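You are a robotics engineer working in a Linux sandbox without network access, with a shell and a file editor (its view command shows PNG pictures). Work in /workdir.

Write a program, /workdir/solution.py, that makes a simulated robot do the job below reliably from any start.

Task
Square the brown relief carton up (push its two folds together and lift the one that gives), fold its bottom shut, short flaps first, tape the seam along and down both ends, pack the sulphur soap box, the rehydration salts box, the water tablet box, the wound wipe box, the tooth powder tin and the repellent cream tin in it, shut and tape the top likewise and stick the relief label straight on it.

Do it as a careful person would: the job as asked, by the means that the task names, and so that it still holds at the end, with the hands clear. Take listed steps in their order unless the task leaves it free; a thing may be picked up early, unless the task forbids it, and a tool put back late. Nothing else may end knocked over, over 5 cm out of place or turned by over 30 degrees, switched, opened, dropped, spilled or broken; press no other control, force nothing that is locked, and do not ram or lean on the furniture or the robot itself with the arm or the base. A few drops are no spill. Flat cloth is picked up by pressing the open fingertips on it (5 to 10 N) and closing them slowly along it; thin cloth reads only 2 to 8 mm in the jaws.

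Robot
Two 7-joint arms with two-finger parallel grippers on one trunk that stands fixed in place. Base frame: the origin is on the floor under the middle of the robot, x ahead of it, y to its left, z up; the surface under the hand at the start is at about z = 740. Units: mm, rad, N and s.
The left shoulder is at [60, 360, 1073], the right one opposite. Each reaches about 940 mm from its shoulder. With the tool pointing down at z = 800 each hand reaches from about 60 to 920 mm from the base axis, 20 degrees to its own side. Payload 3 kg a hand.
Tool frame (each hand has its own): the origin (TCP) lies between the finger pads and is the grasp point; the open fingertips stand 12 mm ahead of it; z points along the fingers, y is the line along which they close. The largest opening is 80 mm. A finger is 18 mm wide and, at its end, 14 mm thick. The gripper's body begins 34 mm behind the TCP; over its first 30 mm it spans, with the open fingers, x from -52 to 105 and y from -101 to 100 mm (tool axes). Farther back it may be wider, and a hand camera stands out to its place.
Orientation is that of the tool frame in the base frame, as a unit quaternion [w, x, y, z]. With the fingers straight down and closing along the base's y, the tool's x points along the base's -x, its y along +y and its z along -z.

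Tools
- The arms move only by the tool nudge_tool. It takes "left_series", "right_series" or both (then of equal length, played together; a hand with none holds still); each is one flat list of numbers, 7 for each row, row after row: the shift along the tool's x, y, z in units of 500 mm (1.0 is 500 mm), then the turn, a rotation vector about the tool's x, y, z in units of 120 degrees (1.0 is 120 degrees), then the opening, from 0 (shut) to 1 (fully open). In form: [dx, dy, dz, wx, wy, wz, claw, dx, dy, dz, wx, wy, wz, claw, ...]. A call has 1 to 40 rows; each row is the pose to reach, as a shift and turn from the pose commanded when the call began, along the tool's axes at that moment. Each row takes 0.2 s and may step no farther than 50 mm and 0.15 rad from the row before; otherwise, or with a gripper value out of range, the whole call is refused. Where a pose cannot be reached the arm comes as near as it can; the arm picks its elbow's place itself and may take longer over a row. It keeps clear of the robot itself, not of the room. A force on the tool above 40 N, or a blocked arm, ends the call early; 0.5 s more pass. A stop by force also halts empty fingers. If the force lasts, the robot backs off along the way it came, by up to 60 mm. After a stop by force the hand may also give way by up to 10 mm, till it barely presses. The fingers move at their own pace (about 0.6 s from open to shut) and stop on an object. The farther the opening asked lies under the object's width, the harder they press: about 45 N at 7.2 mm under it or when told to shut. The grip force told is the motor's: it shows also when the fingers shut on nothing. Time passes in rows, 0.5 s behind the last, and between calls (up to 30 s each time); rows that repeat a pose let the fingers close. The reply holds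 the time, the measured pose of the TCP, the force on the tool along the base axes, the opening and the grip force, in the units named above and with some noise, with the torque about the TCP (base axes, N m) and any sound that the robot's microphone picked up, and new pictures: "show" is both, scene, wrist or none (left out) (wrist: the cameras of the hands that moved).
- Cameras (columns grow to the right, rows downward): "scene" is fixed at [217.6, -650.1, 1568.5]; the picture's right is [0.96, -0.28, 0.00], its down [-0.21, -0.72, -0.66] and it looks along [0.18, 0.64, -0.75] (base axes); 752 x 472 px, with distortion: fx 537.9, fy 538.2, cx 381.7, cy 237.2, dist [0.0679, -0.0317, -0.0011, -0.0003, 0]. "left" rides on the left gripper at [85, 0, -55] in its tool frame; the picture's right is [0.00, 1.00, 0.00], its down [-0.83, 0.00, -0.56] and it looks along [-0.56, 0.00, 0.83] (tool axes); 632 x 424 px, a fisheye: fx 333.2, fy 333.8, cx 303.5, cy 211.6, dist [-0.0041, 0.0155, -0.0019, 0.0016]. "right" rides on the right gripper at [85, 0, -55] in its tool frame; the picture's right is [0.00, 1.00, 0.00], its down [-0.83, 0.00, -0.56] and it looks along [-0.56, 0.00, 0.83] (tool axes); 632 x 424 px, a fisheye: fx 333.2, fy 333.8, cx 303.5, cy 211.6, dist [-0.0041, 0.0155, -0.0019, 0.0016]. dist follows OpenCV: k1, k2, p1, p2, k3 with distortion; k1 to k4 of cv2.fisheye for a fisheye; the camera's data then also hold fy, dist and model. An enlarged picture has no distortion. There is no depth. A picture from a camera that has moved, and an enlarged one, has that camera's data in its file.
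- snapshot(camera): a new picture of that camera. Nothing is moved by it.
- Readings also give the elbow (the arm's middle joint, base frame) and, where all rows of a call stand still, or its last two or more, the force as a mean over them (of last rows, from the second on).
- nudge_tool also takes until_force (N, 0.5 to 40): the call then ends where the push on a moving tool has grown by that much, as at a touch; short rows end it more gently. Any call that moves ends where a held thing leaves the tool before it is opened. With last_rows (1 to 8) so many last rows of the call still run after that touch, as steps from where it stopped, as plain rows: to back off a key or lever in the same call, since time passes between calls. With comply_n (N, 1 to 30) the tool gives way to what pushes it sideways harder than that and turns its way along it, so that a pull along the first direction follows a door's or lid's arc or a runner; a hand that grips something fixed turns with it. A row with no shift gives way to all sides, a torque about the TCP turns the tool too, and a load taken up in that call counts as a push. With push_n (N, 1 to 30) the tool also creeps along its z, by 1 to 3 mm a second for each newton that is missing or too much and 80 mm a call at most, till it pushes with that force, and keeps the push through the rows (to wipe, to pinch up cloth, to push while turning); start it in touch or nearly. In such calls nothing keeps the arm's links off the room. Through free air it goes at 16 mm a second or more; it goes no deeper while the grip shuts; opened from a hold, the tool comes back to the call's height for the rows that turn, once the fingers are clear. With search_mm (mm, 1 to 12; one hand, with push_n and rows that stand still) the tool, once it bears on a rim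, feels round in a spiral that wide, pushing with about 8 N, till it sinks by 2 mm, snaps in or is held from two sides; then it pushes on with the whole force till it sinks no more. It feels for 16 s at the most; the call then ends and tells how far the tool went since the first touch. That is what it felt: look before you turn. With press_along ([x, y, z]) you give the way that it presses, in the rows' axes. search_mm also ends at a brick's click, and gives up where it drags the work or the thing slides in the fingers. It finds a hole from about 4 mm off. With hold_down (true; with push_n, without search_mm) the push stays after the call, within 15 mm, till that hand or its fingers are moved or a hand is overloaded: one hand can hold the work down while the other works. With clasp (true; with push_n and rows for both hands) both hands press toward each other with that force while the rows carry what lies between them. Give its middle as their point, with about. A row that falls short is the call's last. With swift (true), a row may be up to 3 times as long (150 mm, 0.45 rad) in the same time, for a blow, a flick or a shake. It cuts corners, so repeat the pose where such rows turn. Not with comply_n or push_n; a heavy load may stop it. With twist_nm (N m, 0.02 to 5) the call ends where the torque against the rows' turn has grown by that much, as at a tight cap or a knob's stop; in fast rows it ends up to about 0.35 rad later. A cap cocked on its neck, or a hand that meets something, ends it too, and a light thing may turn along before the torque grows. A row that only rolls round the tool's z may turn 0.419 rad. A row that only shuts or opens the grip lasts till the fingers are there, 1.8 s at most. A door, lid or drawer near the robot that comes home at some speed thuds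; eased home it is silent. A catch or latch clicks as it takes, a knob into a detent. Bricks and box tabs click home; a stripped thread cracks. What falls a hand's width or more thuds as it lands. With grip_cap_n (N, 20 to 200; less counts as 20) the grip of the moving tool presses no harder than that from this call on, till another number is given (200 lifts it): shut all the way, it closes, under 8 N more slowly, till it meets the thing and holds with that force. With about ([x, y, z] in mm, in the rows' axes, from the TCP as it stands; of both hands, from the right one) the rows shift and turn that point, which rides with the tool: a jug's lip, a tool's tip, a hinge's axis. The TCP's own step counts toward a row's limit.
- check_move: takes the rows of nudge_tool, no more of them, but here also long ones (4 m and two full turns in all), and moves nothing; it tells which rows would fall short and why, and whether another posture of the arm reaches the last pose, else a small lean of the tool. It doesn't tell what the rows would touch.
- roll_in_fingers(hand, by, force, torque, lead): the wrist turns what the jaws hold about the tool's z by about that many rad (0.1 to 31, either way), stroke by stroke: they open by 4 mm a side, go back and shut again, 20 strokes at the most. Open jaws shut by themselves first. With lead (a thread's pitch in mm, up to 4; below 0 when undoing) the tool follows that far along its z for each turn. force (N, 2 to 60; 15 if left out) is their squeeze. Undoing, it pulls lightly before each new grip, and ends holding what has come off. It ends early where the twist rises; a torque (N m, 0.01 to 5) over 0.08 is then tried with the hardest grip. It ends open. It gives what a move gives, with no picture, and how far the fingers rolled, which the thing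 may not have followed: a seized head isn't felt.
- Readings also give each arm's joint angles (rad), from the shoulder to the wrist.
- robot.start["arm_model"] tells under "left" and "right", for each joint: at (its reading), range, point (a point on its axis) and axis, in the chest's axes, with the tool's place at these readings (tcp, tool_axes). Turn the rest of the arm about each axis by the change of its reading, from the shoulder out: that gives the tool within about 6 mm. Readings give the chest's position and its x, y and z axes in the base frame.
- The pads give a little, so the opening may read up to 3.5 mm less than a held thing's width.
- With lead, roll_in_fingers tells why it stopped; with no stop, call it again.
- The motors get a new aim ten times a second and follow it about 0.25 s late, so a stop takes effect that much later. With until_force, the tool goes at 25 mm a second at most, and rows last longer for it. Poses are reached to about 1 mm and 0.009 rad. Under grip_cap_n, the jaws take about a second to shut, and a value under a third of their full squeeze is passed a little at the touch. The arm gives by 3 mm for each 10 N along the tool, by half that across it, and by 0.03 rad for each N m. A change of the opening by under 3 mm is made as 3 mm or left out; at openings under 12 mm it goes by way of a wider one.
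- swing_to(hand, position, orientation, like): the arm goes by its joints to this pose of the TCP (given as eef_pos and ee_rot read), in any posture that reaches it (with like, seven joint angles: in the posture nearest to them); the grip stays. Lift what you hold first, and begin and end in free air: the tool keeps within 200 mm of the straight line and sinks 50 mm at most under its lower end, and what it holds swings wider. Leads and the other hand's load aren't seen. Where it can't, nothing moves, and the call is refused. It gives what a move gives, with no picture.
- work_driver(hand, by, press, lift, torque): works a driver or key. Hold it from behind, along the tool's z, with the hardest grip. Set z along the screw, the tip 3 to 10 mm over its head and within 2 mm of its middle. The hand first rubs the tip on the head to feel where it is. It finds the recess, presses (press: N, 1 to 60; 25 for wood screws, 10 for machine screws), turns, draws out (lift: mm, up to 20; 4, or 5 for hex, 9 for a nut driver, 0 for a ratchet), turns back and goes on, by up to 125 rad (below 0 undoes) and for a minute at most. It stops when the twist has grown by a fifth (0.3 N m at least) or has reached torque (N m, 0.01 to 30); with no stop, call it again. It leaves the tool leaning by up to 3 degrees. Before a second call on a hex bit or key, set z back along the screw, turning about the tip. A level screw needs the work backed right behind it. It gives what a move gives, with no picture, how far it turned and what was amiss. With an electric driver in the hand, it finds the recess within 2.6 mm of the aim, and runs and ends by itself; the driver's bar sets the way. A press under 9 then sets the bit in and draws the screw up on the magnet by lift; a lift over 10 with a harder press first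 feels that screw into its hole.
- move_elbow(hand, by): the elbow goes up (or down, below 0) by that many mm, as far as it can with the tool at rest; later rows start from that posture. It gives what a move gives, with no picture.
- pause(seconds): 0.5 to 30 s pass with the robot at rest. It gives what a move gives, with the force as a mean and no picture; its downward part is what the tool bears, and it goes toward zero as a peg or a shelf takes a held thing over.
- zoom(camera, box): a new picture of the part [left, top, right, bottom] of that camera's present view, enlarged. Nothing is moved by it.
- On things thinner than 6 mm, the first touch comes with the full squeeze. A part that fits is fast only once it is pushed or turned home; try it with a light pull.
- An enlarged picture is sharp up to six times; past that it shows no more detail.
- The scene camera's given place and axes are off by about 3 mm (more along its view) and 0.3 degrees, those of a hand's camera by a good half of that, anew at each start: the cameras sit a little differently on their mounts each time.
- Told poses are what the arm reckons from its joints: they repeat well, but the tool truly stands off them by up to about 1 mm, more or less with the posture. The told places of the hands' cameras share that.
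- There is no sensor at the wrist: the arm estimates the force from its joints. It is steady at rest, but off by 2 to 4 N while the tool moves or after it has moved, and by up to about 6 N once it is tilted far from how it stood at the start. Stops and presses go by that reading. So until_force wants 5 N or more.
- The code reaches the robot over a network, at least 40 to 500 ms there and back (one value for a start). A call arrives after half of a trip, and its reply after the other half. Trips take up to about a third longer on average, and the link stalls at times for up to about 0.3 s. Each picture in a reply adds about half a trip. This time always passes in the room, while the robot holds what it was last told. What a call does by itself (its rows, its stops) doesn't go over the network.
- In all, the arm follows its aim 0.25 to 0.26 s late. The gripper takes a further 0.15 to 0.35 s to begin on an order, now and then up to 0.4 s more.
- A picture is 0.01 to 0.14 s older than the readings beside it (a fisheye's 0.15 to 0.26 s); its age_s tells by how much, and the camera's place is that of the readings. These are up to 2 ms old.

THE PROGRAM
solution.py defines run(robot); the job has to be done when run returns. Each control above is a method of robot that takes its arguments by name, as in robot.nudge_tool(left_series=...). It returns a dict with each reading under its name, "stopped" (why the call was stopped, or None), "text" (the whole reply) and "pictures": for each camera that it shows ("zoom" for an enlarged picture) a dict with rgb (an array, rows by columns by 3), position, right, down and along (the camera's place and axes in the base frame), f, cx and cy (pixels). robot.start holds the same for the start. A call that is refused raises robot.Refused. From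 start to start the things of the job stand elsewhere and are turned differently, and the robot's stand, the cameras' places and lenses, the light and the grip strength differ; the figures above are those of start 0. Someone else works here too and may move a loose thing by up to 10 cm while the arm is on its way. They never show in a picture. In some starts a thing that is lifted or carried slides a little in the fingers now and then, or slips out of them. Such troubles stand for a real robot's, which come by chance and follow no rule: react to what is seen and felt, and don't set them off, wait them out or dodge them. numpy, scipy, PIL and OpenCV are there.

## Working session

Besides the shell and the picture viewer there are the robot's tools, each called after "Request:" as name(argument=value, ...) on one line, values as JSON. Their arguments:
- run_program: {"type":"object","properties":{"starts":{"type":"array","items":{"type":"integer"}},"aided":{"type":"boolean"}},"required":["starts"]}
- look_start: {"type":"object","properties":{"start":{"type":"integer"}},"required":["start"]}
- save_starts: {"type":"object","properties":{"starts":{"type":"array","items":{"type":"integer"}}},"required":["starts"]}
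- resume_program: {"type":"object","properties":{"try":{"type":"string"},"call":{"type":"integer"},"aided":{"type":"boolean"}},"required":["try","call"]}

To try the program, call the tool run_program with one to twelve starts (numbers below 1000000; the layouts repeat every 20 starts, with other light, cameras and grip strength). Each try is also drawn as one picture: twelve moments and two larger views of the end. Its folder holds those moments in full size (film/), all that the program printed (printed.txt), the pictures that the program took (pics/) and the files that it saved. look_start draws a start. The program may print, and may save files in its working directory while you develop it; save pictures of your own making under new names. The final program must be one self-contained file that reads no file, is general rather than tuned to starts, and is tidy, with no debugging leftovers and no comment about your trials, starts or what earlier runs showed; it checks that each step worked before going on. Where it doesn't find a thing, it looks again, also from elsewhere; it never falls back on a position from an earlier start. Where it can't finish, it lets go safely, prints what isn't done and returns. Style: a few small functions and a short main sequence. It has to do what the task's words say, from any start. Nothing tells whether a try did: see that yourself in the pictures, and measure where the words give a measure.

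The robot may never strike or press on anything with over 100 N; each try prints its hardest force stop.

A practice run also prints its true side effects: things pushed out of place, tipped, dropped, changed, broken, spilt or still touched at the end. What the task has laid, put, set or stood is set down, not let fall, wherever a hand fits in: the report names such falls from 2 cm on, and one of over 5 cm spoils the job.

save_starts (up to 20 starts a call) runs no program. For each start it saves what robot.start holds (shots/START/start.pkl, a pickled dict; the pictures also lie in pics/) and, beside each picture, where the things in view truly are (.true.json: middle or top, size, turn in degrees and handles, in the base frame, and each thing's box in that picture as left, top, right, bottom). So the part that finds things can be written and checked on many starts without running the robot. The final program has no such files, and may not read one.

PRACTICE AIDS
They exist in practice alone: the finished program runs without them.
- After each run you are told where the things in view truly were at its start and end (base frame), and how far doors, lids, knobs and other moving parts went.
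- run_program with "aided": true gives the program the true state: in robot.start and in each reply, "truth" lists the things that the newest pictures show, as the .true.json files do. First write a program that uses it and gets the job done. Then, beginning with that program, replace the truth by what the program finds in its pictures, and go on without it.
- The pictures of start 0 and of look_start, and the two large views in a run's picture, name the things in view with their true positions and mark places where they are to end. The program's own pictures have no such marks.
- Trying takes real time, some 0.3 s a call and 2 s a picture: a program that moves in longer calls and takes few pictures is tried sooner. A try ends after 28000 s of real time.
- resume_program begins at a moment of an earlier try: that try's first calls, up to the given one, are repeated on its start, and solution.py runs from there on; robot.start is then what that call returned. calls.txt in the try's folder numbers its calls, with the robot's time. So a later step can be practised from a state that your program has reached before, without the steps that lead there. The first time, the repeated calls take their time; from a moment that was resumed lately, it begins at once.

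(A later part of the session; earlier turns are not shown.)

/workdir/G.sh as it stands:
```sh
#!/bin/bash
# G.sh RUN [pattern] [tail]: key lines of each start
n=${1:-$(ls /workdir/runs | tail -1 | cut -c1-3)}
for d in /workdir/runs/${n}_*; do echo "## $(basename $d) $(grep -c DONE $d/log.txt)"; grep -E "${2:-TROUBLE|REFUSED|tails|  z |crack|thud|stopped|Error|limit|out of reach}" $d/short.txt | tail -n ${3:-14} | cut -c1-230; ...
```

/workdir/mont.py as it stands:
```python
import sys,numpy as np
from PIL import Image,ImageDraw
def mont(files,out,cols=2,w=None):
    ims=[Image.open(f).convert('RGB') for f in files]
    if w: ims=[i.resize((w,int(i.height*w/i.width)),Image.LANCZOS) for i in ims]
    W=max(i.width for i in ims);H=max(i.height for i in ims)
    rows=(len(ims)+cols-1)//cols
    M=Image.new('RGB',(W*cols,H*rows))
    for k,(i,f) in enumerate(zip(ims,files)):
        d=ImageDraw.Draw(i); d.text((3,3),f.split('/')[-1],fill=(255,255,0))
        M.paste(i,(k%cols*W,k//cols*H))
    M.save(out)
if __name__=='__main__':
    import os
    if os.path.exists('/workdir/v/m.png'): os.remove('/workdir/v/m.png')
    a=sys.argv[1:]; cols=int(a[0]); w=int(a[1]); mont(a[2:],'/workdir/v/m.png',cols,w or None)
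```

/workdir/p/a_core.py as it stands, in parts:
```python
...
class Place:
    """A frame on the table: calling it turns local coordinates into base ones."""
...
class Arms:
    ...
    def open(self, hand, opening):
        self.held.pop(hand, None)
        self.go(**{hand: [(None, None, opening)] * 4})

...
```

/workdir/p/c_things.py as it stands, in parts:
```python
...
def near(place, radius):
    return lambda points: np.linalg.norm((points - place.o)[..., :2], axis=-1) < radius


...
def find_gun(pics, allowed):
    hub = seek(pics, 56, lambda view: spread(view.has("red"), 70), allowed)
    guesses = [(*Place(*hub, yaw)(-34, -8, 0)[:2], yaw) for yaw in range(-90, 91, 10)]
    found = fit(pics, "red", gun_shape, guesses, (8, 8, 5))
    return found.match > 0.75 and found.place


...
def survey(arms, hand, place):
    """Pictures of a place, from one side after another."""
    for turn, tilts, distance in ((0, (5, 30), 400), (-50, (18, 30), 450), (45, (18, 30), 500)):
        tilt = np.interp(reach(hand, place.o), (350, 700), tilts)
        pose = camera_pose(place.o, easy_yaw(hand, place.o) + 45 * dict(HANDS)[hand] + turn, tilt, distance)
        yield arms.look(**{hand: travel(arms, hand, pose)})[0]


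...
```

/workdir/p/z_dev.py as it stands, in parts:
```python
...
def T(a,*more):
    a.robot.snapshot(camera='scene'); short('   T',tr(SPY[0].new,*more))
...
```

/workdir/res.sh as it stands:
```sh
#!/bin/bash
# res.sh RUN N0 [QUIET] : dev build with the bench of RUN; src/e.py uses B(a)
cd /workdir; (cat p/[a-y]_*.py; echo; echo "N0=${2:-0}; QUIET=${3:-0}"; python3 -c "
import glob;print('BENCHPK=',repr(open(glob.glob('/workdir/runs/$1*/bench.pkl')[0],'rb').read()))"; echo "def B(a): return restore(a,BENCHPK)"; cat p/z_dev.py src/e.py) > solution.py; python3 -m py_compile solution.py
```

```bash
cd /workdir && cat p/f_pack.py p/g_label.py p/z_dev.py src/full.py
```

```text
# ---------------------------------------------------------------- packing

DEPTH = 14.0                    # how far the fingertips reach down a thing's sides
CARRY = 240.0
OPEN_CARTON = (226, 360, 190)   # the room that it takes with its flaps
COLUMN = Place(*SHOULDER["left"], 0), (200, 200, 400)


def easy_yaw(hand, p):
    """The yaw of a hand pointing down at p that leaves its wrist in mid-range."""
    x, y = p[:2] - SHOULDER[hand]
    return np.degrees(np.arctan2(y, x)) - 45 * dict(HANDS)[hand]


def twist(hand, pose):
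    return wrap(np.degrees(np.arctan2(-pose[1][0, 1], pose[1][1, 1])) - easy_yaw(hand, pose[0]))


def travel(arms, hand, pose):
    """A way for the hand over everything on the bench to a pose."""
    def between(t):
        at = p + t * (q - p)
        at[:2] += unit(at[:2] - SHOULDER[hand]) * max(0, 345 - reach(hand, at))
        return at, down(easy_yaw(hand, at) + a + t * (b - a)), pose[2]

    p, q = arms.raised(hand, CARRY)[0], vec(*pose[0][:2], max(pose[0][2], TABLE + CARRY))
    a, b = twist(hand, arms.aim[hand]), twist(hand, pose)
    return [(p, None, None), between(1 / 3), between(2 / 3), (q, *pose[1:]), pose]


def rest(arms, hand):
    arms.go(**{hand: travel(arms, hand, (vec(450, 540 * dict(HANDS)[hand], 1100), down(0), 80))}, slack=80)


def hand_for(place):
    return "left" if reach("left", place.o) > 330 else "right"


def grasps(size, plain):
    """Ways to hold a thing, in its own frame. A plain one is upright, central and across its width."""
    is_round = size[0] == size[1]
    for turn in range(0, 360, 15 if is_round else 180 if plain else 90):
        along, across = size[:2] if turn % 180 == 0 else size[1::-1]
        shifts = (0,) if plain or is_round else (0, -along / 4, along / 4)
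        leans = [(0, 0)] if plain else product((0, -25, 25), (0, -14, 14))
        for shift, (pitch, roll) in product(shifts, leans):
            if across < 73:
                yield (vec(shift * cos(turn), shift * sin(turn), size[2] - DEPTH + abs(roll) / 7),
                       rot(Z, turn) @ rot(Y, pitch) @ rot(X, roll) @ down(0), min(80, across + 20))


def ease(hand, pose, blocks):
    """The room round a hand, less a little for a twisted wrist and for leaning."""
    points, turn = hand_points(pose), abs(twist(hand, pose))
    free = min(room(points, blocks), 4 * (points[:, 2].min() - TABLE), 16)
    cramped = turn > 150 or not 325 < reach(hand, pose[0] - 250 * pose[1][:, 2]) < 790
    return free - 99 * cramped - turn / 60 - 8 * abs(pose[1][2, 1]) - abs(pose[1][2, 0])


def best_grasp(place, size, blocks, plain):
    options = [(ease(hand_for(place), place.tips(*grasp), blocks), grasp) for grasp in grasps(size, plain)]
    return max(options, key=lambda option: option[0])


def choose_grasp(place, size, blocks):
    """A plain grasp where there is room for one, else the roomiest; and whether it is plain."""
    (free, plain), (most, other) = (best_grasp(place, size, blocks, plain) for plain in (True, False))
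    return (plain, True) if free > min(4, most - 2) else (other, False)


def take_over(arms, hand):
    """Sends the other hand out of the way."""
    for other, _ in HANDS:
        if other != hand and abs(arms.aim[other][0][1]) < 520:
            rest(arms, other)
    return hand


def relocate(arms, bench, name, *places):
    """Looks all round for one of the goods that is not where it was."""
    for place in (*places, bench.goods[name][0], bench.spot, bench.label.moved(-60, 200)):
        pics = list(survey(arms, take_over(arms, hand_for(place)), place))
        found = find_stray(pics, lambda p: bench.holds(p) & near(place, 330)(p) & (p[..., 1] > bench.spot.o[1] - 230),
                           *GOODS[name])
        if found:
            bench.goods[name] = found
            return
    raise Trouble(f"the {name} is nowhere to be seen")


def grab(arms, bench, name, obstacles):
    """Looks for one of the goods and grips it; gives the hand, the grasp and whether that is plain."""
    blocks = bench.blocks(name) + obstacles
    for _ in range(6):
        was, size = bench.goods[name]
        hand = take_over(arms, hand_for(was))
        grasp, plain = choose_grasp(was, size, blocks)
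        pics = arms.look(**{hand: travel(arms, hand, lifted(was.tips(*grasp), 90))})
        found = find_good(pics, near(was, 60), GOODS[name][0], size, was.z)
        if not found or not near(was, 20)(found[0].o):
            relocate(arms, bench, name)
            continue
        turn = 0 if size[0] == size[1] else wrap(found[0].yaw - was.yaw, 180)
        place = Place(*found[0].o[:2], was.yaw + turn, was.z)
        bench.goods[name], pose = (place, size), place.tips(*grasp)
        if room(hand_points(pose), blocks) < min(3, room(hand_points(was.tips(*grasp)), blocks) - 1):
            continue
        arms.go(**{hand: [lifted(pose, 90), lifted(pose, DEPTH + 12)]})
        if not arms.go(**{hand: pose}, step=5, until_force=10) and arms.grip(hand, 20) > size[1] - 6:
            return hand, grasp, plain
        arms.open(hand, pose[2])
    raise Trouble(f"the {name} could not be picked up")


def put_down(arms, hand, pose, above):
    """Carries the held thing over a pose, lowers it till it touches and lets go."""
    arms.go(**{hand: travel(arms, hand, lifted((*pose[:2], 0), above))})
    arms.go(**{hand: lifted((*pose[:2], 0), -4)}, step=3, until_force=6)
    arms.open(hand, pose[2])
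    arms.go(**{hand: arms.raised(hand, CARRY)})


def free_place(bench, name, hand, grasp, blocks):
    """A place nearby where a thing can be set down as it is held and then gripped plainly."""
    def worth(to):
        free = min(ease(hand, to.tips(*grasp), blocks), room(good_shape(size)(to)[0], blocks),
                   best_grasp(to, size, blocks, True)[0])
        return min(free, 12) - np.linalg.norm(to.o - place.o) / 100

    place, size = bench.goods[name]
    spots = [Place(bench.front + dx, y, yaw) for dx in range(55, 380, 30)
             for y in np.arange(bench.left - 55, bench.label.o[1] - 60, -30) for yaw in range(0, 360, 45)]
    return max((to for to in spots if 340 < reach(hand, to.o) < 740 and room(to.o[None], blocks) > 40), key=worth)


def set_aside(arms, bench, name, hand, grasp, obstacles):
    """Puts the held thing down where the hand has room."""
    to = free_place(bench, name, hand, grasp, bench.blocks(name) + obstacles)
    put_down(arms, hand, to.tips(*grasp), 25)
    bench.goods[name] = to, bench.goods[name][1]


def recover(arms, bench, name, hand):
    """After a slip, finds where the thing has come to rest."""
    below = Place(*arms.aim[hand][0][:2], 0)
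    arms.open(hand, 80)
    relocate(arms, bench, name, below)


def in_the_way(bench, name):
    place, size = bench.goods[name]
    return (near(bench.spot, 200)(place.o) or room(place.o[None], bench.taken()) < 0
            or best_grasp(place, size, [(bench.spot, OPEN_CARTON)], True)[0] < 6)


def make_room(arms, bench):
    """Moves the goods that lie too near to where the carton is going to stand."""
    for name in [*GOODS] * 3:
        if in_the_way(bench, name):
            hand, grasp, _ = grab(arms, bench, name, [COLUMN])
            try:
                set_aside(arms, bench, name, hand, grasp, [COLUMN, *bench.taken()])
            except Slipped:
                recover(arms, bench, name, hand)


def rests_on(corner, size, packed):
    """The height above the bench at which a thing and the fingers come to rest in the carton."""
    points = block(corner, np.linspace(-0.5, 0.5, 5) * size[0], np.linspace(-0.5, 0.5, 5) * (size[1] + 30), (0,))
    return max([FLOOR] + [place.z + h for place, (l, w, h) in packed if room(points, [(place, (l, w, 999))]) < 0])


def stow(arms, bench, name, hand, box, packed):
    """Sets the held thing down in the corner of the carton where it will lie lowest."""
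    size = _, width, height = bench.goods[name][1]
    z, row, column = min((rests_on(box.moved(45 * row, 45 * column), size, packed), row, column)
                         for row, column in product((-1, 1), repeat=2))
    lean = np.interp(z + height, (32, 36, 38, 40, 64), (16, 15, 10, 8, 3))
    at = vec(row * 45, column * (45 - (height - DEPTH) * sin(lean)), FLOOR + height - DEPTH + width / 2 * sin(lean))
    R = rot(X, column * lean) @ down(0 if row > 0 else -180)
    put_down(arms, hand, box.tips(at, R, width + 10), z - FLOOR + 30)
    corner = box.moved(45 * row, 45 * column)
    bench.goods[name] = Place(*corner.o[:2], box.yaw, z), size
    if not find_good(arms.look(**{hand: STILL}), near(corner, 50), GOODS[name][0], size, z):
        relocate(arms, bench, name)


def next_good(bench, obstacles):
    """The boxes come before the tins, and among them the one with the most room."""
    return max([name for name in bench.goods if "box" in name] or bench.goods,
               key=lambda name: best_grasp(*bench.goods[name], bench.blocks(name) + obstacles, True)[0])


def pack(arms, bench, box):
    packed = []
    for _ in range(24):
        obstacles = [COLUMN, (box, OPEN_CARTON)]
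        name = next_good(bench, obstacles)
        hand, grasp, plain = grab(arms, bench, name, obstacles)
        try:
            if plain:
                stow(arms, bench, name, hand, box, packed)
            else:
                set_aside(arms, bench, name, hand, grasp, obstacles)
        except Slipped:
            recover(arms, bench, name, hand)
            box = find_box(arms, box, RIM, SPLAYED)[0]
        if room(bench.goods[name][0].o[None], [(box, (2 * LONG, 2 * WIDE, RIM))]) < 0:
            packed.append(bench.goods.pop(name))
        if not bench.goods:
            return find_box(arms, box, RIM, SPLAYED)[0]
    raise Trouble("the goods could not all be packed")

# ---------------------------------------------------------------- labelling

TOP = RIM + 2.5


def pinch(label, x, z, pitch, opening=None):
    """Left hand pose at the label's near end, one finger above it and one below."""
    return label.tips((x, 0, z), rot(Y, pitch - 90) @ down(-90), opening)


def turn_shut_carton(arms, box, by):
    """A fingertip on each long wall turns the carton clockwise."""
    def pushers(turn, gap, z):
        b = box.moved(turn=turn)
        return {h: b.tips((s * 75, s * (WIDE + 9 + gap), z), rot(X, -s * 10) @ down(-s * 90), 0) for h, s in HANDS}

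    arms.both([pushers(0, 25, 220), pushers(0, 12, 68)])
    arms.both([pushers(turn, 0, 68) for turn in np.linspace(0, by, 15)], step=10)
    arms.both([pushers(by, 12, 68), pushers(by, 25, 220)])
    return find_box(arms, box.moved(turn=by), RIM, (90, 90, 90, 90))[0]


def take_label(arms, label):
    label = search(arms, "left", label, find_label)
    arms.go(left=[label.tips((-100, 0, 250), down(-90), 44), pinch(label, -80, 150, 40), pinch(label, -60, 84, 40)])
    arms.go(left=pinch(label, -38, 84, 40), step=8)
    arms.go(left=pinch(label, -38, 90, 40, 20), step=8)
    arms.grip("left")
    arms.go(left=[pinch(label, -35, 105, 40), pinch(label, -25, 135, 40), pinch(label, -25, 190, 40)], step=6)


def lay_label(arms, label):
    """Lays the label's far end down, holds it there and lets the rest follow."""
    R = rot(Y, 28) @ down(180)
    arms.go(left=pinch(label, -6, TOP + 130, 42), right=label.tips((60, -300, 280), down(180), 50))
    arms.go(left=pinch(label, -6, TOP + 85, 42))
    arms.go(left=[pinch(label, x, TOP + z, 42) for x, z in ((-6, 72), (-20, 52), (-31, 28))], step=4)
    arms.go(right=[label.tips((70, -60, TOP + 130), R), label.tips((40, 0, TOP + 30), R)])
    arms.go(right=label.tips((38, 0, TOP + 8), R), step=8)
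    arms.press("right", [STILL] * 8, -Z, 8, hold_down=True)
    arms.open("left", 20)
    arms.go(left=pinch(label, -60, TOP + 42, 42), step=3)
    arms.go(left=[pinch(label, -110, TOP + 110, 42), pinch(label.moved(0, 200), -60, TOP + 200, 42)])
    for x in (40, 15, -15, -42):
        arms.go(right=[arms.shifted("right", 15 * Z), label.tips((x, 0, TOP + 15), down(180), 44),
                       label.tips((x, 0, TOP + 3), down(180))], step=15)
        arms.press("right", [STILL] * 8, -Z, 10)


def stick_label(arms, bench, box):
    box = turn_shut_carton(arms, box, -55)
    take_label(arms, bench.label)
    lay_label(arms, box.moved(0, 46))
    label, _, match, _ = fit(carton_views(arms, box), "white", label_shape(TOP), [(*box(0, 46, 0)[:2], box.yaw)], (10, 10, 6))
    if match < 0.6 or abs(label.yaw - box.yaw) > 6:
        raise Trouble("the label is not straight on the carton")


# ======== dev harness
import json, builtins, pickle
def log(*a):
    with open('log.txt','a') as f: f.write(' '.join(str(x) for x in a)+'\n')
def short(*a):
    log(*a)
    with open('short.txt','a') as f: f.write(' '.join(str(x) for x in a)+'\n')
SPY=[]; ARMS=[]
class Spy:
    def __init__(s,r): s.r=r; s.start=r.start; s.Refused=r.Refused; s.n=N0; s.truth={}; s.new={}; s.take(r.start); SPY.append(s)
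    def take(s,o):
        s.new={t['name']:t for t in o.get('truth',[]) or []}; s.truth.update(s.new)
    def __getattr__(s,k):
        def f(**kw):
            try: o=getattr(s.r,k)(**kw)
            except s.r.Refused as e:
                short('REFUSED',s.n+1,k,kw.get('hand'),str(e)[:200]); raise
            s.n+=1
            if o.get('pictures'): s.take(o)
            hs=[h for h in('left','right') if h+'_series' in kw or kw.get('hand')==h]
            if k in('nudge_tool','swing_to','move_elbow'):
                (short if o['stopped'] and 'as was asked' not in o['stopped'] else log)(f"{s.n}[{o['time']:.0f}]{'S' if k=='swing_to' else ''}"+''.join(f" {h[0]}{np.round(o[h+'_eef_pos']).astype(int).tolist()} F{np.round(o[h+'_force']).astype(int).tolist()}"+(f" w{o[h+'_grip_width']}" if o[h+'_grip_force']>2 else '')+(f" q{np.round(o[h+'_joint angles'],1).tolist()}" if not QUIET else '') for h in hs).replace(', ',','),(o['stopped'] or '')[8:130])
            ex=[l for l in o['text'].split('\n') if not l.startswith(('left_','right_','time','chest','left joints','right joints','stops so far','stopped in'))]
            if ex and k not in('zoom','snapshot'): short(f'   {s.n} TEXT',str(ex)[:200])
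            return o
        return f
def P(p): return f"({p.o[0]:.0f},{p.o[1]:.0f},{p.yaw:.1f})" if p else 'None'
def dump(b):
    short('edges',*np.round([b.front,b.right,b.left,b.back]),'open',P(b.opening),'park',P(b.park),'spot',P(b.spot),'worth %.0f'%b.worth(b.spot))
    json.dump(SPY[0].truth,open('truth.json','w')); pickle.dump(({**ARMS[0].squint,'gain':ARMS[0].gain},{k:(v.o[0],v.o[1],v.yaw) for k,v in vars(b).items() if isinstance(v,Place)},{k:(v.o[0],v.o[1],v.yaw) for k,(v,_) in b.goods.items()},[b.front,b.right,b.left,b.back]),open('bench.pkl','wb'))
def tr(new,*more):
    out=[]
    for n,t in new.items():
        if n=='brown relief carton' and 'carton' in more: out.append(f"C{t['centre']} y{t['yaw']} t{t['tilt']}")
        elif n.endswith('inside') and 'carton' in more: out.append(f"I{t['top']}")
        elif 'now' in t and 'carton' in more:
            if abs(t['now'])>1.5: out.append(f"{''.join(w[0] if w!='back' else 'k' for w in n[20:].split())} {t['now']:.0f}")
        elif 'now' not in t and 'carton' not in n and any(m in n for m in more): out.append(f"{t.get('centre')} y{t.get('yaw')} t{t.get('tilt')}")
    return ' '.join(sorted(out)).replace('.0','').replace(', ',',')
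def T(a,*more):
    a.robot.snapshot(camera='scene'); short('   T',tr(SPY[0].new,*more))
_fit=fit
def fit(pics,colour,shape,guesses,steps,glossy=False):
    r=_fit(pics,colour,shape,guesses,steps,glossy)
    key={'card':'carton','white':'relief label','yellow':'soap','blue':'water','orange':'salts','green':'wipe','purple':'repellent','red':'tooth' if glossy else 'gun'}[colour]
    short(f'  fit@{SPY[0].n}',key,P(r[0]),np.round(r[1]).astype(int).tolist() or '','%.2f'%r[2],*([int(r[3])] if len(steps)==4 and glossy else []),'|',tr(SPY[0].new,key))
    views,scores,solids=DBG.pop(); ims=[]
    for v in views:
        im=np.uint8(np.clip(cv2.cvtColor(cv2.merge([v.hue,v.sat,v.val]),cv2.COLOR_HSV2BGR),0,255))
        cv2.drawContours(im,cv2.findContours(v.cover(solids),cv2.RETR_LIST,cv2.CHAIN_APPROX_NONE)[0],-1,(255,0,255),1); ims.append(im)
    cv2.imwrite(f'fit_{SPY[0].n:03d}_{key.split()[-1]}.jpg',np.hstack(ims))
    return r
def traced(name):
    f=globals()[name]
    def g(*a,**k):
        short(f'> {name} @{SPY[0].n}',*[x for x in a if isinstance(x,str)]); return f(*a,**k)
    globals()[name]=g
for _n in 'take_gun lay_gun drag_flat square_up tumble tuck_short_flaps steer crease_long_flaps flatten stroke turn_upright grab set_aside stow relocate fold_top turn_shut_carton take_label lay_label'.split():
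    if _n in globals(): traced(_n)
def peek(a,cam,box):
    return a.robot.zoom(camera=cam,box=box)['pictures']['zoom']
def run(robot):
    a=Arms(Spy(robot)); ARMS.append(a)
    for h,_ in HANDS:
        a.aim[h]=(*a.pose(h),0 if a.now[h+'_grip_force']>5 else min(80,a.width(h)))
    try: main(a)
    except Trouble as e:
        import traceback; short('TROUBLE',SPY[0].n,e,[f.name+':%d'%f.lineno for f in traceback.extract_tb(e.__traceback__) if f.name not in('g','run','main','go','both')]); robot.snapshot(camera='scene')
    except Exception as e:
        import traceback; short(traceback.format_exc()[-500:]); robot.snapshot(camera='scene')

def restore(a,run):
    sq,pl,goods,e=pickle.load(open(run,'rb')) if isinstance(run,str) else pickle.loads(run)
    a.gain=sq.pop('gain',a.gain); a.squint=sq; b=Bench.__new__(Bench)
    for k,v in pl.items(): setattr(b,k,Place(*v))
    b.goods={k:(Place(*v),GOODS[k][1]) for k,v in goods.items()}; b.front,b.right,b.left,b.back=e
    b.feeder=[(b.label.moved(28), (120, 118, 76)), (b.label, (110, 91, 76))]
    return b
def CK(a,**ways):
    rows=a.rows({h:w if isinstance(w,list) else [w] for h,w in ways.items()},40)[:40]
    o=a.robot.r.check_move(**{h+'_series':a.series(h,rows) for h in ways})
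    return f'{len(rows)} rows: '+' '.join(o['text'].split('\n'))[:170]
def J(a): short('  J',*[np.round(a.now[h+'_joint angles'],2).tolist() for h,_ in HANDS],a.now['left_elbow'],a.now['right_elbow'])
def tails(pics,box,top):
    ims=[]
    for pic,s in zip(pics,(1,-1)):
        pts=box.points(np.array([[(s*LONG,y,top-z) for y in np.arange(-80,80,.5)] for z in np.arange(-10,100,.5)]))
        im=np.uint8(np.clip(1.6*cv2.cvtColor(cv2.merge(sample(pic,pts)),cv2.COLOR_HSV2BGR),0,255))
        for z in (0,50): im[2*z+20,:30]=255
        ims.append(im)
    for pic in pics:
        pts=box.points(np.array([[(x,y,top) for x in np.arange(-120,120,.75)] for y in np.arange(-82.5,82.5,.75)]))
        ims.append(np.uint8(np.clip(1.3*cv2.cvtColor(cv2.merge(sample(pic,pts)),cv2.COLOR_HSV2BGR),0,255)))
    def red(im): h,s,v=cv2.split(cv2.cvtColor(np.float32(im),cv2.COLOR_BGR2HSV)); return s*(1-wrap(h)/60)
    out=[]
    for im in ims[:2]:
        r=red(im); c=r[:,135:185].mean(1)-r[:,np.r_[60:90,230:260]].mean(1); d=c[60:210]; g=d[:-6]-d[6:]; out.append(round((g.argmax()+63)/2-13))
    for im,sl in ((ims[2],slice(220,290)),(ims[3],slice(30,100))):
        r=red(im)[:,sl].mean(1); k=np.convolve(r,np.ones(64),'same'); out.append(round((k[60:160].argmax().item()+60)*.75-82.5-.4,1))
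    short('  tails,centre',out)
    cv2.imwrite(f'tape_{SPY[0].n:03d}.jpg',np.hstack(ims))
_ts=tape_seen
def tape_seen(pics,box,top):
    tails(pics,box,top); r=_ts(pics,box,top); short('  tape',np.round(r,2)); return r
def ZS(a,p,name,half=60):
    pic=a.robot.r.snapshot(camera='scene')['pictures']['scene']
    c=np.array([pic['right'],pic['down'],pic['along']])@(p-pic['position']); u,v=c[:2]/c[2]*pic['f']+[pic['cx'],pic['cy']]
    z=a.robot.r.zoom(camera='scene',box=[int(u-half),int(max(0,v-half*.75)),int(u+half),int(max(0,v-half*.75)+half*1.5)])['pictures']['zoom']; a.robot.n+=2
    cv2.imwrite(f'z_{name}.jpg',z['rgb'][...,::-1])
def main(a):
    b=Bench(a); dump(b)
    make_room(a,b)
    gun=take_gun(a,b.gun); lay_gun(a,b.park); T(a,'gun')
    flat=drag_flat(a,b.flat,b.opening)
    tube=square_up(a,flat)
    box=stand_bottom_up(a,tube,b.spot)
    box=fold_bottom(a,box,b.spot)
    box=tape_shut(a,box,UPTURNED,b.park,b.park)
    box=turn_upright(a,box)
    box=pack(a,b,box)
    box=fold_top(a,box)
    box=tape_shut(a,box,RIM,b.park,gun)
    stick_label(a,b,box)
    log('DONE')
```

```bash
cd /workdir && ls runs | tail -12 && ./G.sh 097 && ls runs/097_start4 runs/097_start4/film && cat S.sh L.sh ed.py
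```

```text
093_start6
094_start6
095_start6
096_start4
097_start0
097_start10
097_start11
097_start2
097_start4
097_start7
097_start8
097_start9
## 097_start0 1
  z 13.3
  tails,centre [67, 63, 0.3, 1.1]
  z 8.9
  tails,centre [90, 76, 1.1, 1.1]
## 097_start10 0
   100 TEXT ['heard: thud', 'stopped (right hand): the held thing left the tool; the commanded pose is now the measured one']
TROUBLE 101 something slipped out of the right hand ['tape_shut:900', 'stroke:859', 'move:851']
## 097_start11 0
  z 10.6
  tails,centre [63, 64, -0.4, 1.1]
  z 6.5
  tails,centre [60, 72, 0.3, 1.1]
311[934] l[472,66,836] F[2,0,4] w0.4 q[-1.2,-1.0,2.1,2.6,0.1,-0.4,-0.3] in row 1 (left hand): the force on the tool passed its limit at 40 N (the readings are from after the stop); the commanded
TROUBLE 311 stopped in row 1 (left hand): the force on the tool passed its limit at 40 N (the readings are from after the stop); the commanded pose is now the measured one ['stick_label:1174', 'take_label:1150', 'grip:195']
## 097_start2 0
REFUSED 107 swing_to right it found no way there; nothing moved
  z 9.9
  tails,centre [62, 64, 1.1, -0.4]
TROUBLE 174 stopped in row 12 (left hand): the arm was blocked (forearm on something outside); the commanded pose is now the measured one ['pack:1111', 'stow:1090', 'put_down:1027']
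## 097_start4 0
TROUBLE 87 something slipped out of the right hand ['tape_shut:900', 'stroke:857']
## 097_start7 0
  z 12.5
  tails,centre [62, 62, -1.1, 1.9]
   231 TEXT ['left hand out of reach, approached as far as the arm can: row 16 (row 16: joint 1 at its end (1 is at the shoulder); short by 17.0 mm and 0.017 rad)']
TROUBLE 231 a pose was out of reach ['pack:1111', 'stow:1090', 'put_down:1026']
## 097_start8 0
   81 TEXT ['left hand out of reach, approached as far as the arm can: row 4 (row 4: the arm would meet the other arm; short by 10.0 mm and 0.0 rad)']
TROUBLE 81 a pose was out of reach ['tape_shut:896', 'flatten:838']
## 097_start9 1
  z 10.9
  tails,centre [67, 62, 2.6, -0.4]
  z 8.8
  tails,centre [40, 36, 2.6, -1.1]
runs/097_start4:
bench.pkl
calls.txt
film
film.png
fit_008_carton.jpg
fit_008_gun.jpg
fit_008_label.jpg
fit_008_repellent.jpg
fit_008_salts.jpg
fit_008_soap.jpg
fit_008_tooth.jpg
fit_008_water.jpg
fit_008_wipe.jpg
fit_010_gun.jpg
fit_012_gun.jpg
fit_022_carton.jpg
fit_027_carton.jpg
fit_036_carton.jpg
fit_048_carton.jpg
fit_053_carton.jpg
fit_061_carton.jpg
fit_067_carton.jpg
fit_078_carton.jpg
fit_081_gun.jpg
fit_083_gun.jpg
log.txt
pics
printed.txt
short.txt
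solution.py
truth.json

runs/097_start4/film:
00_0s.png
01_14s.png
02_31s.png
03_42s.png
04_58s.png
05_76s.png
06_123s.png
07_142s.png
08_197s.png
09_247s.png
10_291s.png
11_293s.png
#!/bin/bash
# S.sh [run number] [tail]: short logs
n=${1:-$(ls /workdir/runs | tail -1 | cut -c1-3)}
for d in /workdir/runs/${n}_*; do echo "## $d"; tail -n ${2:-200} $d/short.txt | cut -c1-${3:-220}; done
#!/bin/bash
d=$(ls -d /workdir/runs/* | tail -1); echo $d; cat $d/log.txt | cut -c1-${1:-260}
def sub(f,*pairs):
    s=open(f).read()
    for a,b in zip(pairs[::2],pairs[1::2]):
        assert a in s,(f,a); s=s.replace(a,b)
    open(f,'w').write(s)
```

```bash
cd /workdir && tail -n 14 runs/097_start4/log.txt | cut -c1-260; tail -n 12 runs/097_start4/printed.txt | cut -c1-400; tail -n 5 runs/097_start4/calls.txt | cut -c1-400; echo; tail -n 22 runs/097_start10/log.txt | cut -c1-260; tail -n 12 runs/097_start10/printed.txt | cut -c1-400; python3 mont.py 2 750 runs/097_start4/film/11*.png runs/097_start10/film/11*.png
```

```text
> take_gun @78
79[279] r[483,-593,1076] F[2,1,1] q[-0.2,-0.2,-0.3,2.2,-0.1,1.1,-0.1] 
80[281] r[480,-614,1056] F[2,0,1] q[-0.2,-0.1,-0.3,2.2,-0.0,1.1,0.0] 
81[282] r[480,-614,1057] F[2,0,1] q[-0.2,-0.1,-0.3,2.2,-0.0,1.1,0.0] 
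  fit@81 gun (522,-639,0.4)  0.96 | 
82[284] r[478,-658,840] F[1,-1,4] q[-0.2,0.3,-0.3,2.4,1.0,0.3,-1.5] 
83[285] r[478,-658,840] F[1,-1,3] q[-0.2,0.3,-0.3,2.4,1.0,0.3,-1.5] 
  fit@83 gun (523,-640,0.6)  0.90 | [521,-642,769] y0 t0
84[287] r[478,-658,771] F[2,-1,1] q[-0.3,0.5,-0.2,2.3,1.4,0.2,-1.8] 
85[289] r[478,-658,771] F[3,-3,3] w21.9 q[-0.3,0.5,-0.2,2.3,1.4,0.2,-1.8] 
86[291] r[479,-659,800] F[0,-1,-4] w21.9 q[-0.3,0.4,-0.2,2.3,1.2,0.3,-1.7] 
> stroke @86
87[292] r[478,-660,943] F[3,-2,0] w0.0 q[-0.1,0.0,-0.5,2.5,0.5,0.4,-1.1] in row 4 (right hand): the held thing left the tool; the commanded pose is now the measured one
TROUBLE 87 something slipped out of the right hand ['tape_shut:900', 'stroke:857']
84 286.9 s nudge_tool
85 289.0 s nudge_tool
86 291.0 s nudge_tool
87 292.4 s nudge_tool
88 292.6 s snapshot

87[291] r[440,-217,1182] F[1,0,-1] q[0.5,-0.5,0.0,2.4,-0.4,1.3,-1.6] 
88[293] r[440,-217,1181] F[0,0,-1] q[0.5,-0.5,0.0,2.4,-0.4,1.3,-1.6] 
89[295] r[475,-484,1228] F[1,2,0] q[0.3,-0.4,-0.6,2.0,0.0,1.5,-1.8] 
90[296] r[476,-484,1227] F[1,2,0] q[0.3,-0.4,-0.6,2.0,0.0,1.5,-1.8] 
  fit@90 carton (476,-261,34.2) [2, 88, 95, 84, 96] 0.84 | C[423,-180,881] y-146 t90 I[477,-260,921] fbf 90 kbf 90 kw 91 lbf 90 rbf 90 rw 89
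> take_gun @90
91[300] r[439,-663,1088] F[1,0,0] q[-0.1,-0.2,-0.5,2.2,-0.1,1.1,-0.3] 
92[302] r[430,-705,1055] F[1,1,0] q[-0.2,-0.1,-0.5,2.2,-0.0,1.1,0.0] 
93[303] r[430,-705,1055] F[1,1,0] q[-0.2,-0.1,-0.5,2.2,-0.0,1.1,0.0] 
  fit@93 gun (473,-745,0.5)  0.95 | 
94[306] r[429,-765,841] F[1,0,0] q[-0.4,0.4,-0.5,2.3,1.0,0.5,-1.7] 
95[306] r[429,-765,840] F[0,-1,0] q[-0.4,0.4,-0.5,2.3,1.0,0.5,-1.7] 
  fit@95 gun (472,-744,0.8)  0.91 | [470,-747,769] y0 t0
96[308] r[429,-765,770] F[0,0,1] q[-0.5,0.6,-0.3,2.2,1.2,0.4,-1.9] 
97[310] r[428,-765,770] F[0,0,1] w21.8 q[-0.5,0.6,-0.3,2.2,1.2,0.4,-1.9] 
98[312] r[428,-764,799] F[1,0,-5] w22.0 q[-0.4,0.5,-0.4,2.2,1.1,0.4,-1.8] 
> stroke @98
99[314] r[430,-764,1020] F[0,-1,-4] w22.0 q[-0.3,-0.0,-0.6,2.3,0.4,0.7,-1.1] 
100[316]S r[575,-642,1021] F[3,3,-2] w0.0 q[-0.3,0.2,-0.3,2.0,0.1,1.1,-0.2] (right hand): the held thing left the tool; the commanded pose is now the measured one
   100 TEXT ['heard: thud', 'stopped (right hand): the held thing left the tool; the commanded pose is now the measured one']
101[322] r[607,-168,1064] F[1,2,1] w0.0 q[-0.0,0.5,0.0,1.6,1.0,1.8,0.8] 
TROUBLE 101 something slipped out of the right hand ['tape_shut:900', 'stroke:859', 'move:851']
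```

View /workdir/v/m.png

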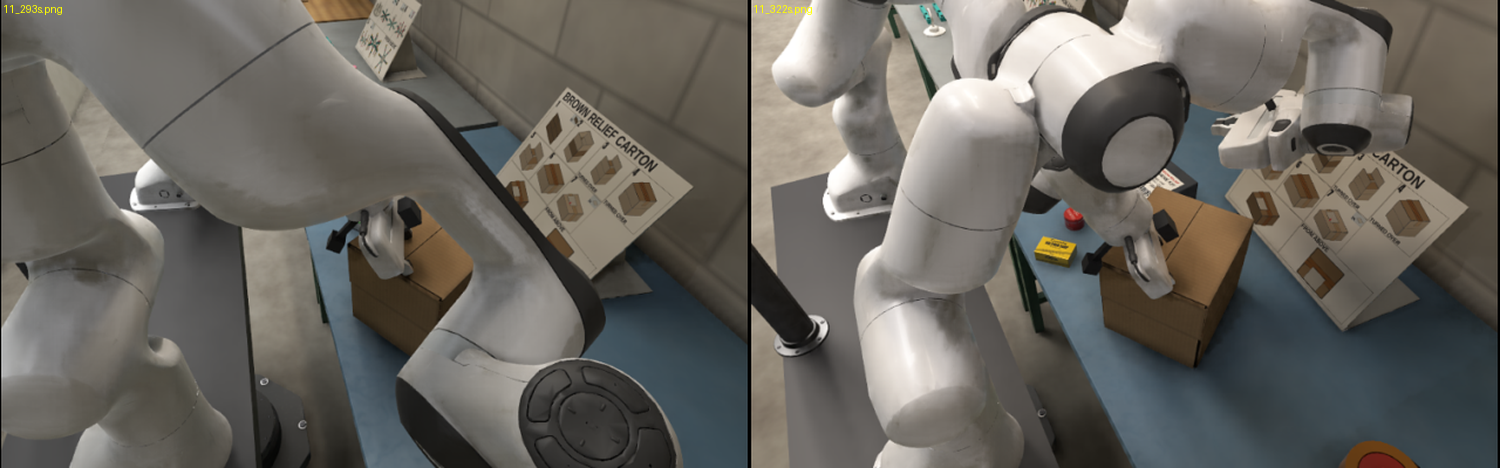

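```bash
cd /workdir && cat > src/e.py <<'E'
def main(a):
    b=B(a)
    a.open("right",80)
    here=Place(*a.aim["right"][0][:2],0)
    for pic in survey(a,"right",here):
        find_gun([pic],near(here,300))
    T(a,'gun')
E
./res.sh 097_start4 87
```

```text
(no output)
```

Request:
resume_program(try="097_start4", call=87, aided=true)

```text
start 4: the program ran to its end; ended at 308 s after 8 calls; force stops 0; side effects: relief carton back bottom is still touched; relief carton front bottom is still touched; picture: runs/098_start4/film.png
truly, at the start (base frame, mm): brown relief carton middle [419.0, -103.0, 742.0], turned -78.0 degrees; sulphur soap box middle [507.0, 180.0, 754.0], turned 135.0 degrees; brown relief carton inside top [380.0, -111.0, 838.0], turned -78.0 degrees; rehydration salts box middle [381.0, 215.0, 756.0], turned 175.0 degrees; water tablet box middle [541.0, 299.0, 752.0], turned 54.0 degrees; wound wipe box middle [458.0, 77.0, 755.0], turned 129.0 degrees; tooth powder tin middle [673.0, 247.0, 757.0], turned -121.0 degrees; repellent cream tin middle [759.0, 245.0, 754.0], turned -87.0 degrees; relief label middle [639.0, 122.0, 815.0], turned -83.0 degrees; brown relief carton back top flap middle [549.0, -270.0, 752.0], turned to 0.0 degrees (shut 90.0, open 0.0); brown relief carton right top flap middle [548.0, -286.0, 745.0], turned to -0.0 degrees (shut 90.0, open 0.0); brown relief carton back wall middle [457.0, -289.0, 752.0], turned to 178.0 degrees (shut 90.0, open 0.0); brown relief carton right wall middle [460.0, -304.0, 745.0], turned to 2.0 degrees (shut 90.0, open 0.0); brown relief carton front top flap middle [511.0, -84.0, 742.0], turned to 0.0 degrees (shut 90.0, open 0.0); brown relief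 carton left top flap middle [504.0, -70.0, 749.0], turned to 0.0 degrees (shut 90.0, open 0.0); red tape gun middle [579.0, -460.0, 769.0], turned -22.0 degrees
truly, at the end (base frame, mm): brown relief carton middle [457.0, -119.0, 881.0], turned -147.0 degrees; sulphur soap box middle [507.0, 180.0, 754.0], turned 135.0 degrees; brown relief carton inside top [510.0, -201.0, 921.0], turned -147.0 degrees; rehydration salts box middle [381.0, 215.0, 756.0], turned 175.0 degrees; water tablet box middle [541.0, 299.0, 752.0], turned 54.0 degrees; wound wipe box middle [458.0, 77.0, 755.0], turned 129.0 degrees; tooth powder tin middle [673.0, 247.0, 757.0], turned -121.0 degrees; repellent cream tin middle [759.0, 245.0, 754.0], turned -87.0 degrees; relief label middle [639.0, 122.0, 815.0], turned -83.0 degrees; brown relief carton right bottom flap middle [456.0, -235.0, 923.0], turned to 90.0 degrees (shut 90.0, open 0.0); brown relief carton right wall middle [416.0, -261.0, 881.0], turned to 90.2 degrees (shut 90.0, open 0.0); brown relief carton front bottom flap middle [483.0, -160.0, 927.0], turned to 90.2 degrees (shut 90.0, open 0.0); brown relief carton back bottom flap middle [537.0, -241.0, 927.0], turned to 90.2 degrees (shut 90.0, open 0.0); brown relief carton left bottom flap middle [564.0, -166.0, 923.0], turned to 90.0 degrees (shut 90.0, open 0.0); brown relief carton back wall middle [563.0, -282.0, 881.0], turned to 89.8 degrees (shut 90.0, open 0.0); brown relief carton right top flap middle [416.0, -261.0, 791.0], turned to 0.0 degrees (shut 90.0, open 0.0)
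truly, parts that move: brown relief carton back top flap turns from 90 (shut) to 0 (open) degrees: 0 at the start, 0 to 0.9 on the way, 0.9 at the end; brown relief carton right top flap turns from 90 (shut) to 0 (open) degrees: -0 at the start, -0 to -0 on the way, 0 at the end; brown relief carton back wall turns from 90 (shut) to 0 (open) degrees: 178 at the start, 46.1 to 178 on the way, 89.8 at the end; brown relief carton right wall turns from 90 (shut) to 0 (open) degrees: 2 at the start, 2 to 133.9 on the way, 90.2 at the end; brown relief carton front top flap turns from 90 (shut) to 0 (open) degrees: 0 at the start, 0 to 1.1 on the way, 1.1 at the end; brown relief carton left top flap turns from 90 (shut) to 0 (open) degrees: 0 at the start, 0 to 0 on the way, 0 at the end; brown relief carton back bottom flap turns from 90 (shut) to 0 (open) degrees: 0 at the start, 0 to 90.2 on the way, 90.2 at the end; brown relief carton right bottom flap turns from 90 (shut) to 0 (open) degrees: -0 at the start, -0 to 146.3 on the way, 90 at the end
```

```bash
cd /workdir && ./S.sh 098; ls runs/098_start4/pics; python3 mont.py 3 630 runs/098_start4/pics/*right.png
```

```text
## /workdir/runs/098_start4
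  fit@90 gun (498,-647,22.3)  0.96 | 
  fit@92 gun (498,-647,22.1)  0.97 | 
  fit@94 gun (498,-647,22.3)  0.97 | 
   T 
115_right.json
115_right.png
117_right.json
117_right.png
120_right.json
120_right.png
121_scene.json
121_scene.png
```

View /workdir/v/m.png

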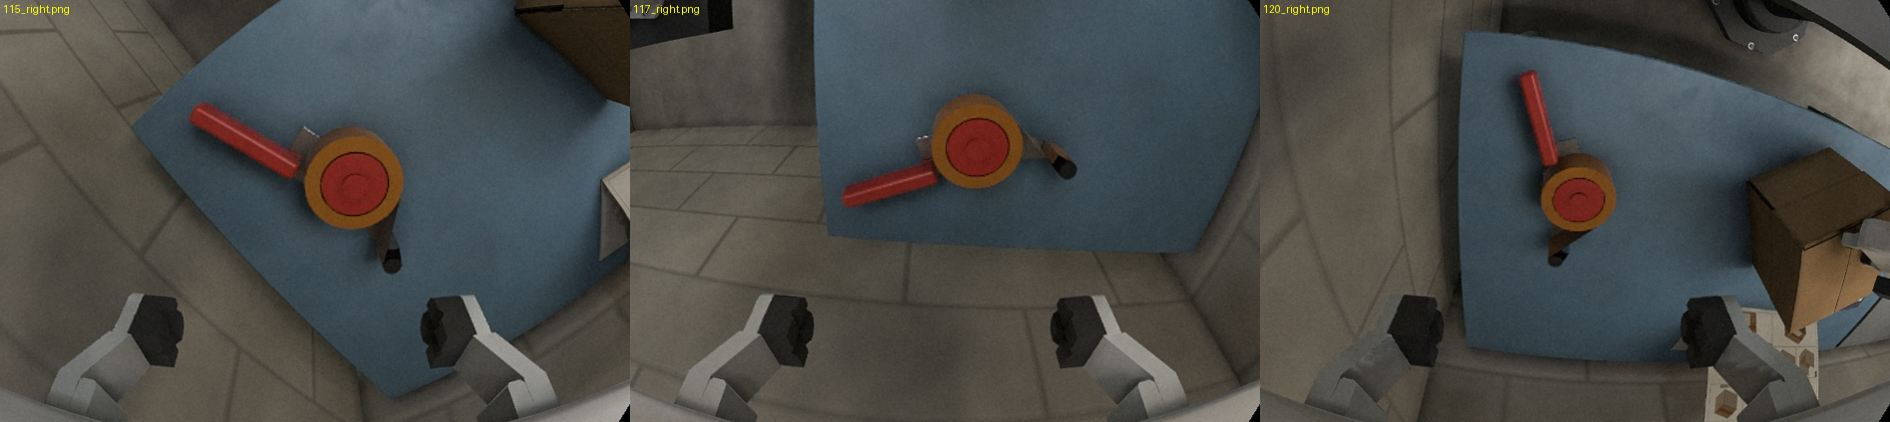

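```bash
cd /workdir && head -12 runs/097_start7/short.txt | grep edges; sed -n '/> turn_upright/,$p' runs/097_start7/log.txt | grep -E "^[0-9]+\[|^>" | cut -c1-130 | awk 'NR>18' | grep -E "^>|l\[" | sed -E 's/ F\[[^]]*\]//g' | head -120
```

```text
135[451] l[356,-14,1226] q[0.8,-0.4,0.1,2.2,0.1,1.1,-0.1] r[484,-422,1227] q[0.2,-0.4,-0.4,2.1,0.1,1.5,-1.7] 
136[452] l[355,-14,1227] q[0.8,-0.4,0.1,2.2,0.1,1.1,-0.1] r[484,-422,1227] q[0.2,-0.4,-0.4,2.1,0.1,1.5,-1.7] 
> grab @136 rehydration salts box
138[460] l[384,219,860] q[0.7,-0.1,-0.3,2.9,-0.1,0.4,-1.1] 
139[461] l[383,220,860] q[0.7,-0.1,-0.3,2.9,-0.1,0.4,-1.1] 
140[463] l[384,218,796] q[0.7,0.2,-0.2,2.8,0.2,0.1,-1.3] 
141[465] l[384,218,770] q[0.6,0.3,-0.1,2.8,0.4,0.1,-1.4] 
142[467] l[384,218,770] w46.7 q[0.6,0.3,-0.1,2.8,0.4,0.1,-1.4] 
> stow @142 rehydration salts box left
143[473] l[470,-255,811] w46.7 q[1.1,0.9,-0.1,1.5,0.1,0.6,-1.6] 
144[475] l[470,-256,800] w46.7 q[1.1,0.9,-0.1,1.5,0.1,0.6,-1.6] in row 6 (left hand): the force on the tool changed by as
145[477] l[470,-256,801] q[1.1,0.9,-0.1,1.5,0.1,0.6,-1.7] 
146[479] l[471,-257,980] q[1.1,0.6,-0.1,1.5,0.1,0.9,-1.6] 
147[480] l[471,-257,980] q[1.1,0.6,-0.1,1.5,0.1,0.9,-1.6] 
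148[481] l[471,-257,980] q[1.1,0.6,-0.1,1.5,0.1,0.9,-1.6] 
> grab @148 sulphur soap box
149[486] l[436,305,984] q[0.6,-0.4,-0.5,2.7,-0.3,0.8,-0.2] 
150[487] l[434,331,861] q[0.6,-0.1,-0.6,2.8,-0.1,0.4,-0.3] 
151[488] l[434,330,861] q[0.6,-0.1,-0.6,2.8,-0.1,0.4,-0.3] 
152[490] l[434,328,797] q[0.6,0.2,-0.4,2.8,0.4,0.2,-0.7] 
153[492] l[433,328,770] q[0.5,0.3,-0.3,2.7,0.5,0.1,-0.8] 
154[496] l[434,328,771] q[0.5,0.3,-0.3,2.7,0.5,0.1,-0.8] 
155[498] l[434,328,771] q[0.5,0.3,-0.3,2.7,0.5,0.1,-0.8] 
156[502] l[435,328,860] q[0.7,-0.1,-0.7,2.8,-0.1,0.4,-0.3] 
157[502] l[435,328,860] q[0.7,-0.1,-0.7,2.8,-0.1,0.4,-0.3] 
> relocate @157 sulphur soap box
158[506] l[455,324,1064] q[0.6,-0.3,-0.5,2.3,-0.1,1.4,0.1] 
159[507] l[455,324,1064] q[0.6,-0.3,-0.5,2.3,-0.1,1.4,0.1] 
160[510] l[400,379,1108] q[0.7,-0.8,-0.6,2.5,-0.5,1.4,-0.6] 
161[511] l[400,379,1108] q[0.7,-0.8,-0.6,2.5,-0.4,1.4,-0.6] 
162[515] l[375,274,1156] q[0.4,-0.7,-0.1,2.5,-0.0,1.4,1.0] 
163[516] l[375,274,1156] q[0.4,-0.7,-0.1,2.5,-0.0,1.4,1.0] 
164[521] l[434,244,860] q[0.7,-0.0,-0.4,2.7,-0.0,0.4,-0.2] 
165[522] l[434,244,860] q[0.7,-0.0,-0.4,2.7,-0.0,0.4,-0.2] 
166[524] l[435,243,796] q[0.7,0.2,-0.3,2.7,0.3,0.2,-0.4] 
167[526] l[435,243,770] q[0.6,0.3,-0.2,2.7,0.4,0.2,-0.5] 
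168[528] l[435,243,770] w47.6 q[0.6,0.3,-0.2,2.7,0.4,0.2,-0.5] 
> stow @168 sulphur soap box left
169[534] l[428,-166,981] w47.6 q[1.1,0.5,-0.2,1.6,0.1,1.3,-1.6] 
170[536] l[426,-189,811] w47.6 q[1.1,0.8,-0.1,1.5,0.1,1.1,-1.6] 
171[539] l[426,-188,787] w47.6 q[1.1,0.9,-0.1,1.4,0.1,1.1,-1.6] in row 11 (left hand): the force on the tool changed by 
172[540] l[426,-189,787] q[1.1,0.9,-0.1,1.5,0.1,1.1,-1.6] 
173[542] l[424,-187,980] q[1.1,0.6,-0.2,1.4,0.1,1.4,-1.6] 
174[543] l[425,-187,979] q[1.1,0.6,-0.2,1.4,0.1,1.4,-1.6] 
175[544] l[425,-187,979] q[1.1,0.6,-0.2,1.4,0.1,1.4,-1.6] 
> grab @175 water tablet box
176[549] l[444,382,1066] q[0.5,-0.6,-0.5,2.6,-0.3,1.1,-0.5] 
177[551] l[450,544,1092] q[0.2,-0.5,-0.6,2.4,-0.3,1.1,-0.2] 
> stow @182 water tablet box right
> grab @188 wound wipe box
190[586] l[389,80,860] q[0.6,0.1,0.2,2.7,0.4,0.1,0.9] 
191[587] l[389,80,860] q[0.6,0.1,0.2,2.7,0.4,0.1,0.9] 
192[588] l[391,80,797] q[0.4,0.3,0.4,2.7,0.6,-0.1,0.7] 
193[590] l[391,79,770] q[0.4,0.4,0.4,2.7,0.6,-0.2,0.7] 
194[592] l[391,80,771] w66.6 q[0.4,0.4,0.4,2.7,0.6,-0.2,0.7] 
> set_aside @194 wound wipe box left
195[598] l[342,82,981] w66.6 q[0.9,-0.3,-0.2,2.6,0.1,0.9,-0.7] 
196[600] l[338,84,795] w66.6 q[1.0,0.3,-0.2,2.6,0.5,0.5,-1.2] 
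197[603] l[338,83,771] w66.6 q[1.0,0.3,-0.2,2.6,0.5,0.5,-1.3] in row 10 (left hand): the force on the tool changed by as
198[605] l[339,83,770] q[1.0,0.3,-0.2,2.6,0.5,0.5,-1.3] 
199[607] l[338,83,980] q[1.0,-0.2,-0.2,2.6,0.1,1.0,-0.9] 
> grab @199 wound wipe box
200[612] l[335,71,858] q[1.2,0.0,-0.4,2.7,0.0,0.4,-2.3] 
201[613] l[335,71,858] q[1.2,0.0,-0.4,2.7,0.0,0.4,-2.3] 
202[614] l[334,71,794] q[1.2,0.3,-0.3,2.7,0.3,0.2,-2.6] 
203[616] l[335,71,768] q[1.1,0.3,-0.2,2.7,0.4,0.1,-2.6] 
204[619] l[335,71,768] w48.8 q[1.1,0.3,-0.2,2.7,0.4,0.1,-2.6] 
> stow @204 wound wipe box left
205[624] l[419,-37,980] w48.8 q[1.1,0.1,-0.3,2.2,0.0,0.8,-0.4] 
206[629] l[500,-139,809] w48.8 q[1.2,0.8,-0.4,1.6,0.3,1.0,1.2] 
207[632] l[499,-138,792] w48.8 q[1.2,0.9,-0.4,1.5,0.3,1.0,1.3] in row 9 (left hand): the force on the tool changed by as 
208[634] l[499,-138,792] q[1.2,0.9,-0.4,1.5,0.3,1.0,1.3] 
209[636] l[499,-137,978] q[1.2,0.6,-0.4,1.5,0.2,1.3,1.3] 
210[637] l[499,-137,978] q[1.2,0.6,-0.4,1.5,0.2,1.3,1.3] 
211[638] l[499,-137,978] q[1.2,0.6,-0.4,1.5,0.2,1.3,1.3] 
> grab @211 tooth powder tin
212[644] l[451,542,1091] q[0.7,-0.7,-1.0,2.4,-0.6,1.3,0.0] 
> stow @217 tooth powder tin right
> grab @223 repellent cream tin
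225[680] l[615,275,998] q[2.0,-0.7,-1.7,2.1,-0.7,1.1,-1.2] 
226[683] l[648,222,856] q[2.4,-0.9,-2.0,1.9,-1.0,1.0,-1.4] 
227[684] l[648,222,856] q[2.4,-0.9,-2.0,1.9,-1.0,1.0,-1.4] 
228[686] l[646,222,792] q[2.4,-1.0,-2.1,1.9,-1.1,0.9,-1.4] 
229[688] l[646,223,766] q[2.5,-1.1,-2.2,1.9,-1.2,0.9,-1.3] 
230[691] l[646,223,766] w49.1 q[2.5,-1.1,-2.2,1.9,-1.2,0.9,-1.3] 
> stow @230 repellent cream tin left
231[695] l[468,-102,981] w49.1 q[2.9,-1.1,-1.6,1.8,-1.1,1.5,-1.0] 
```

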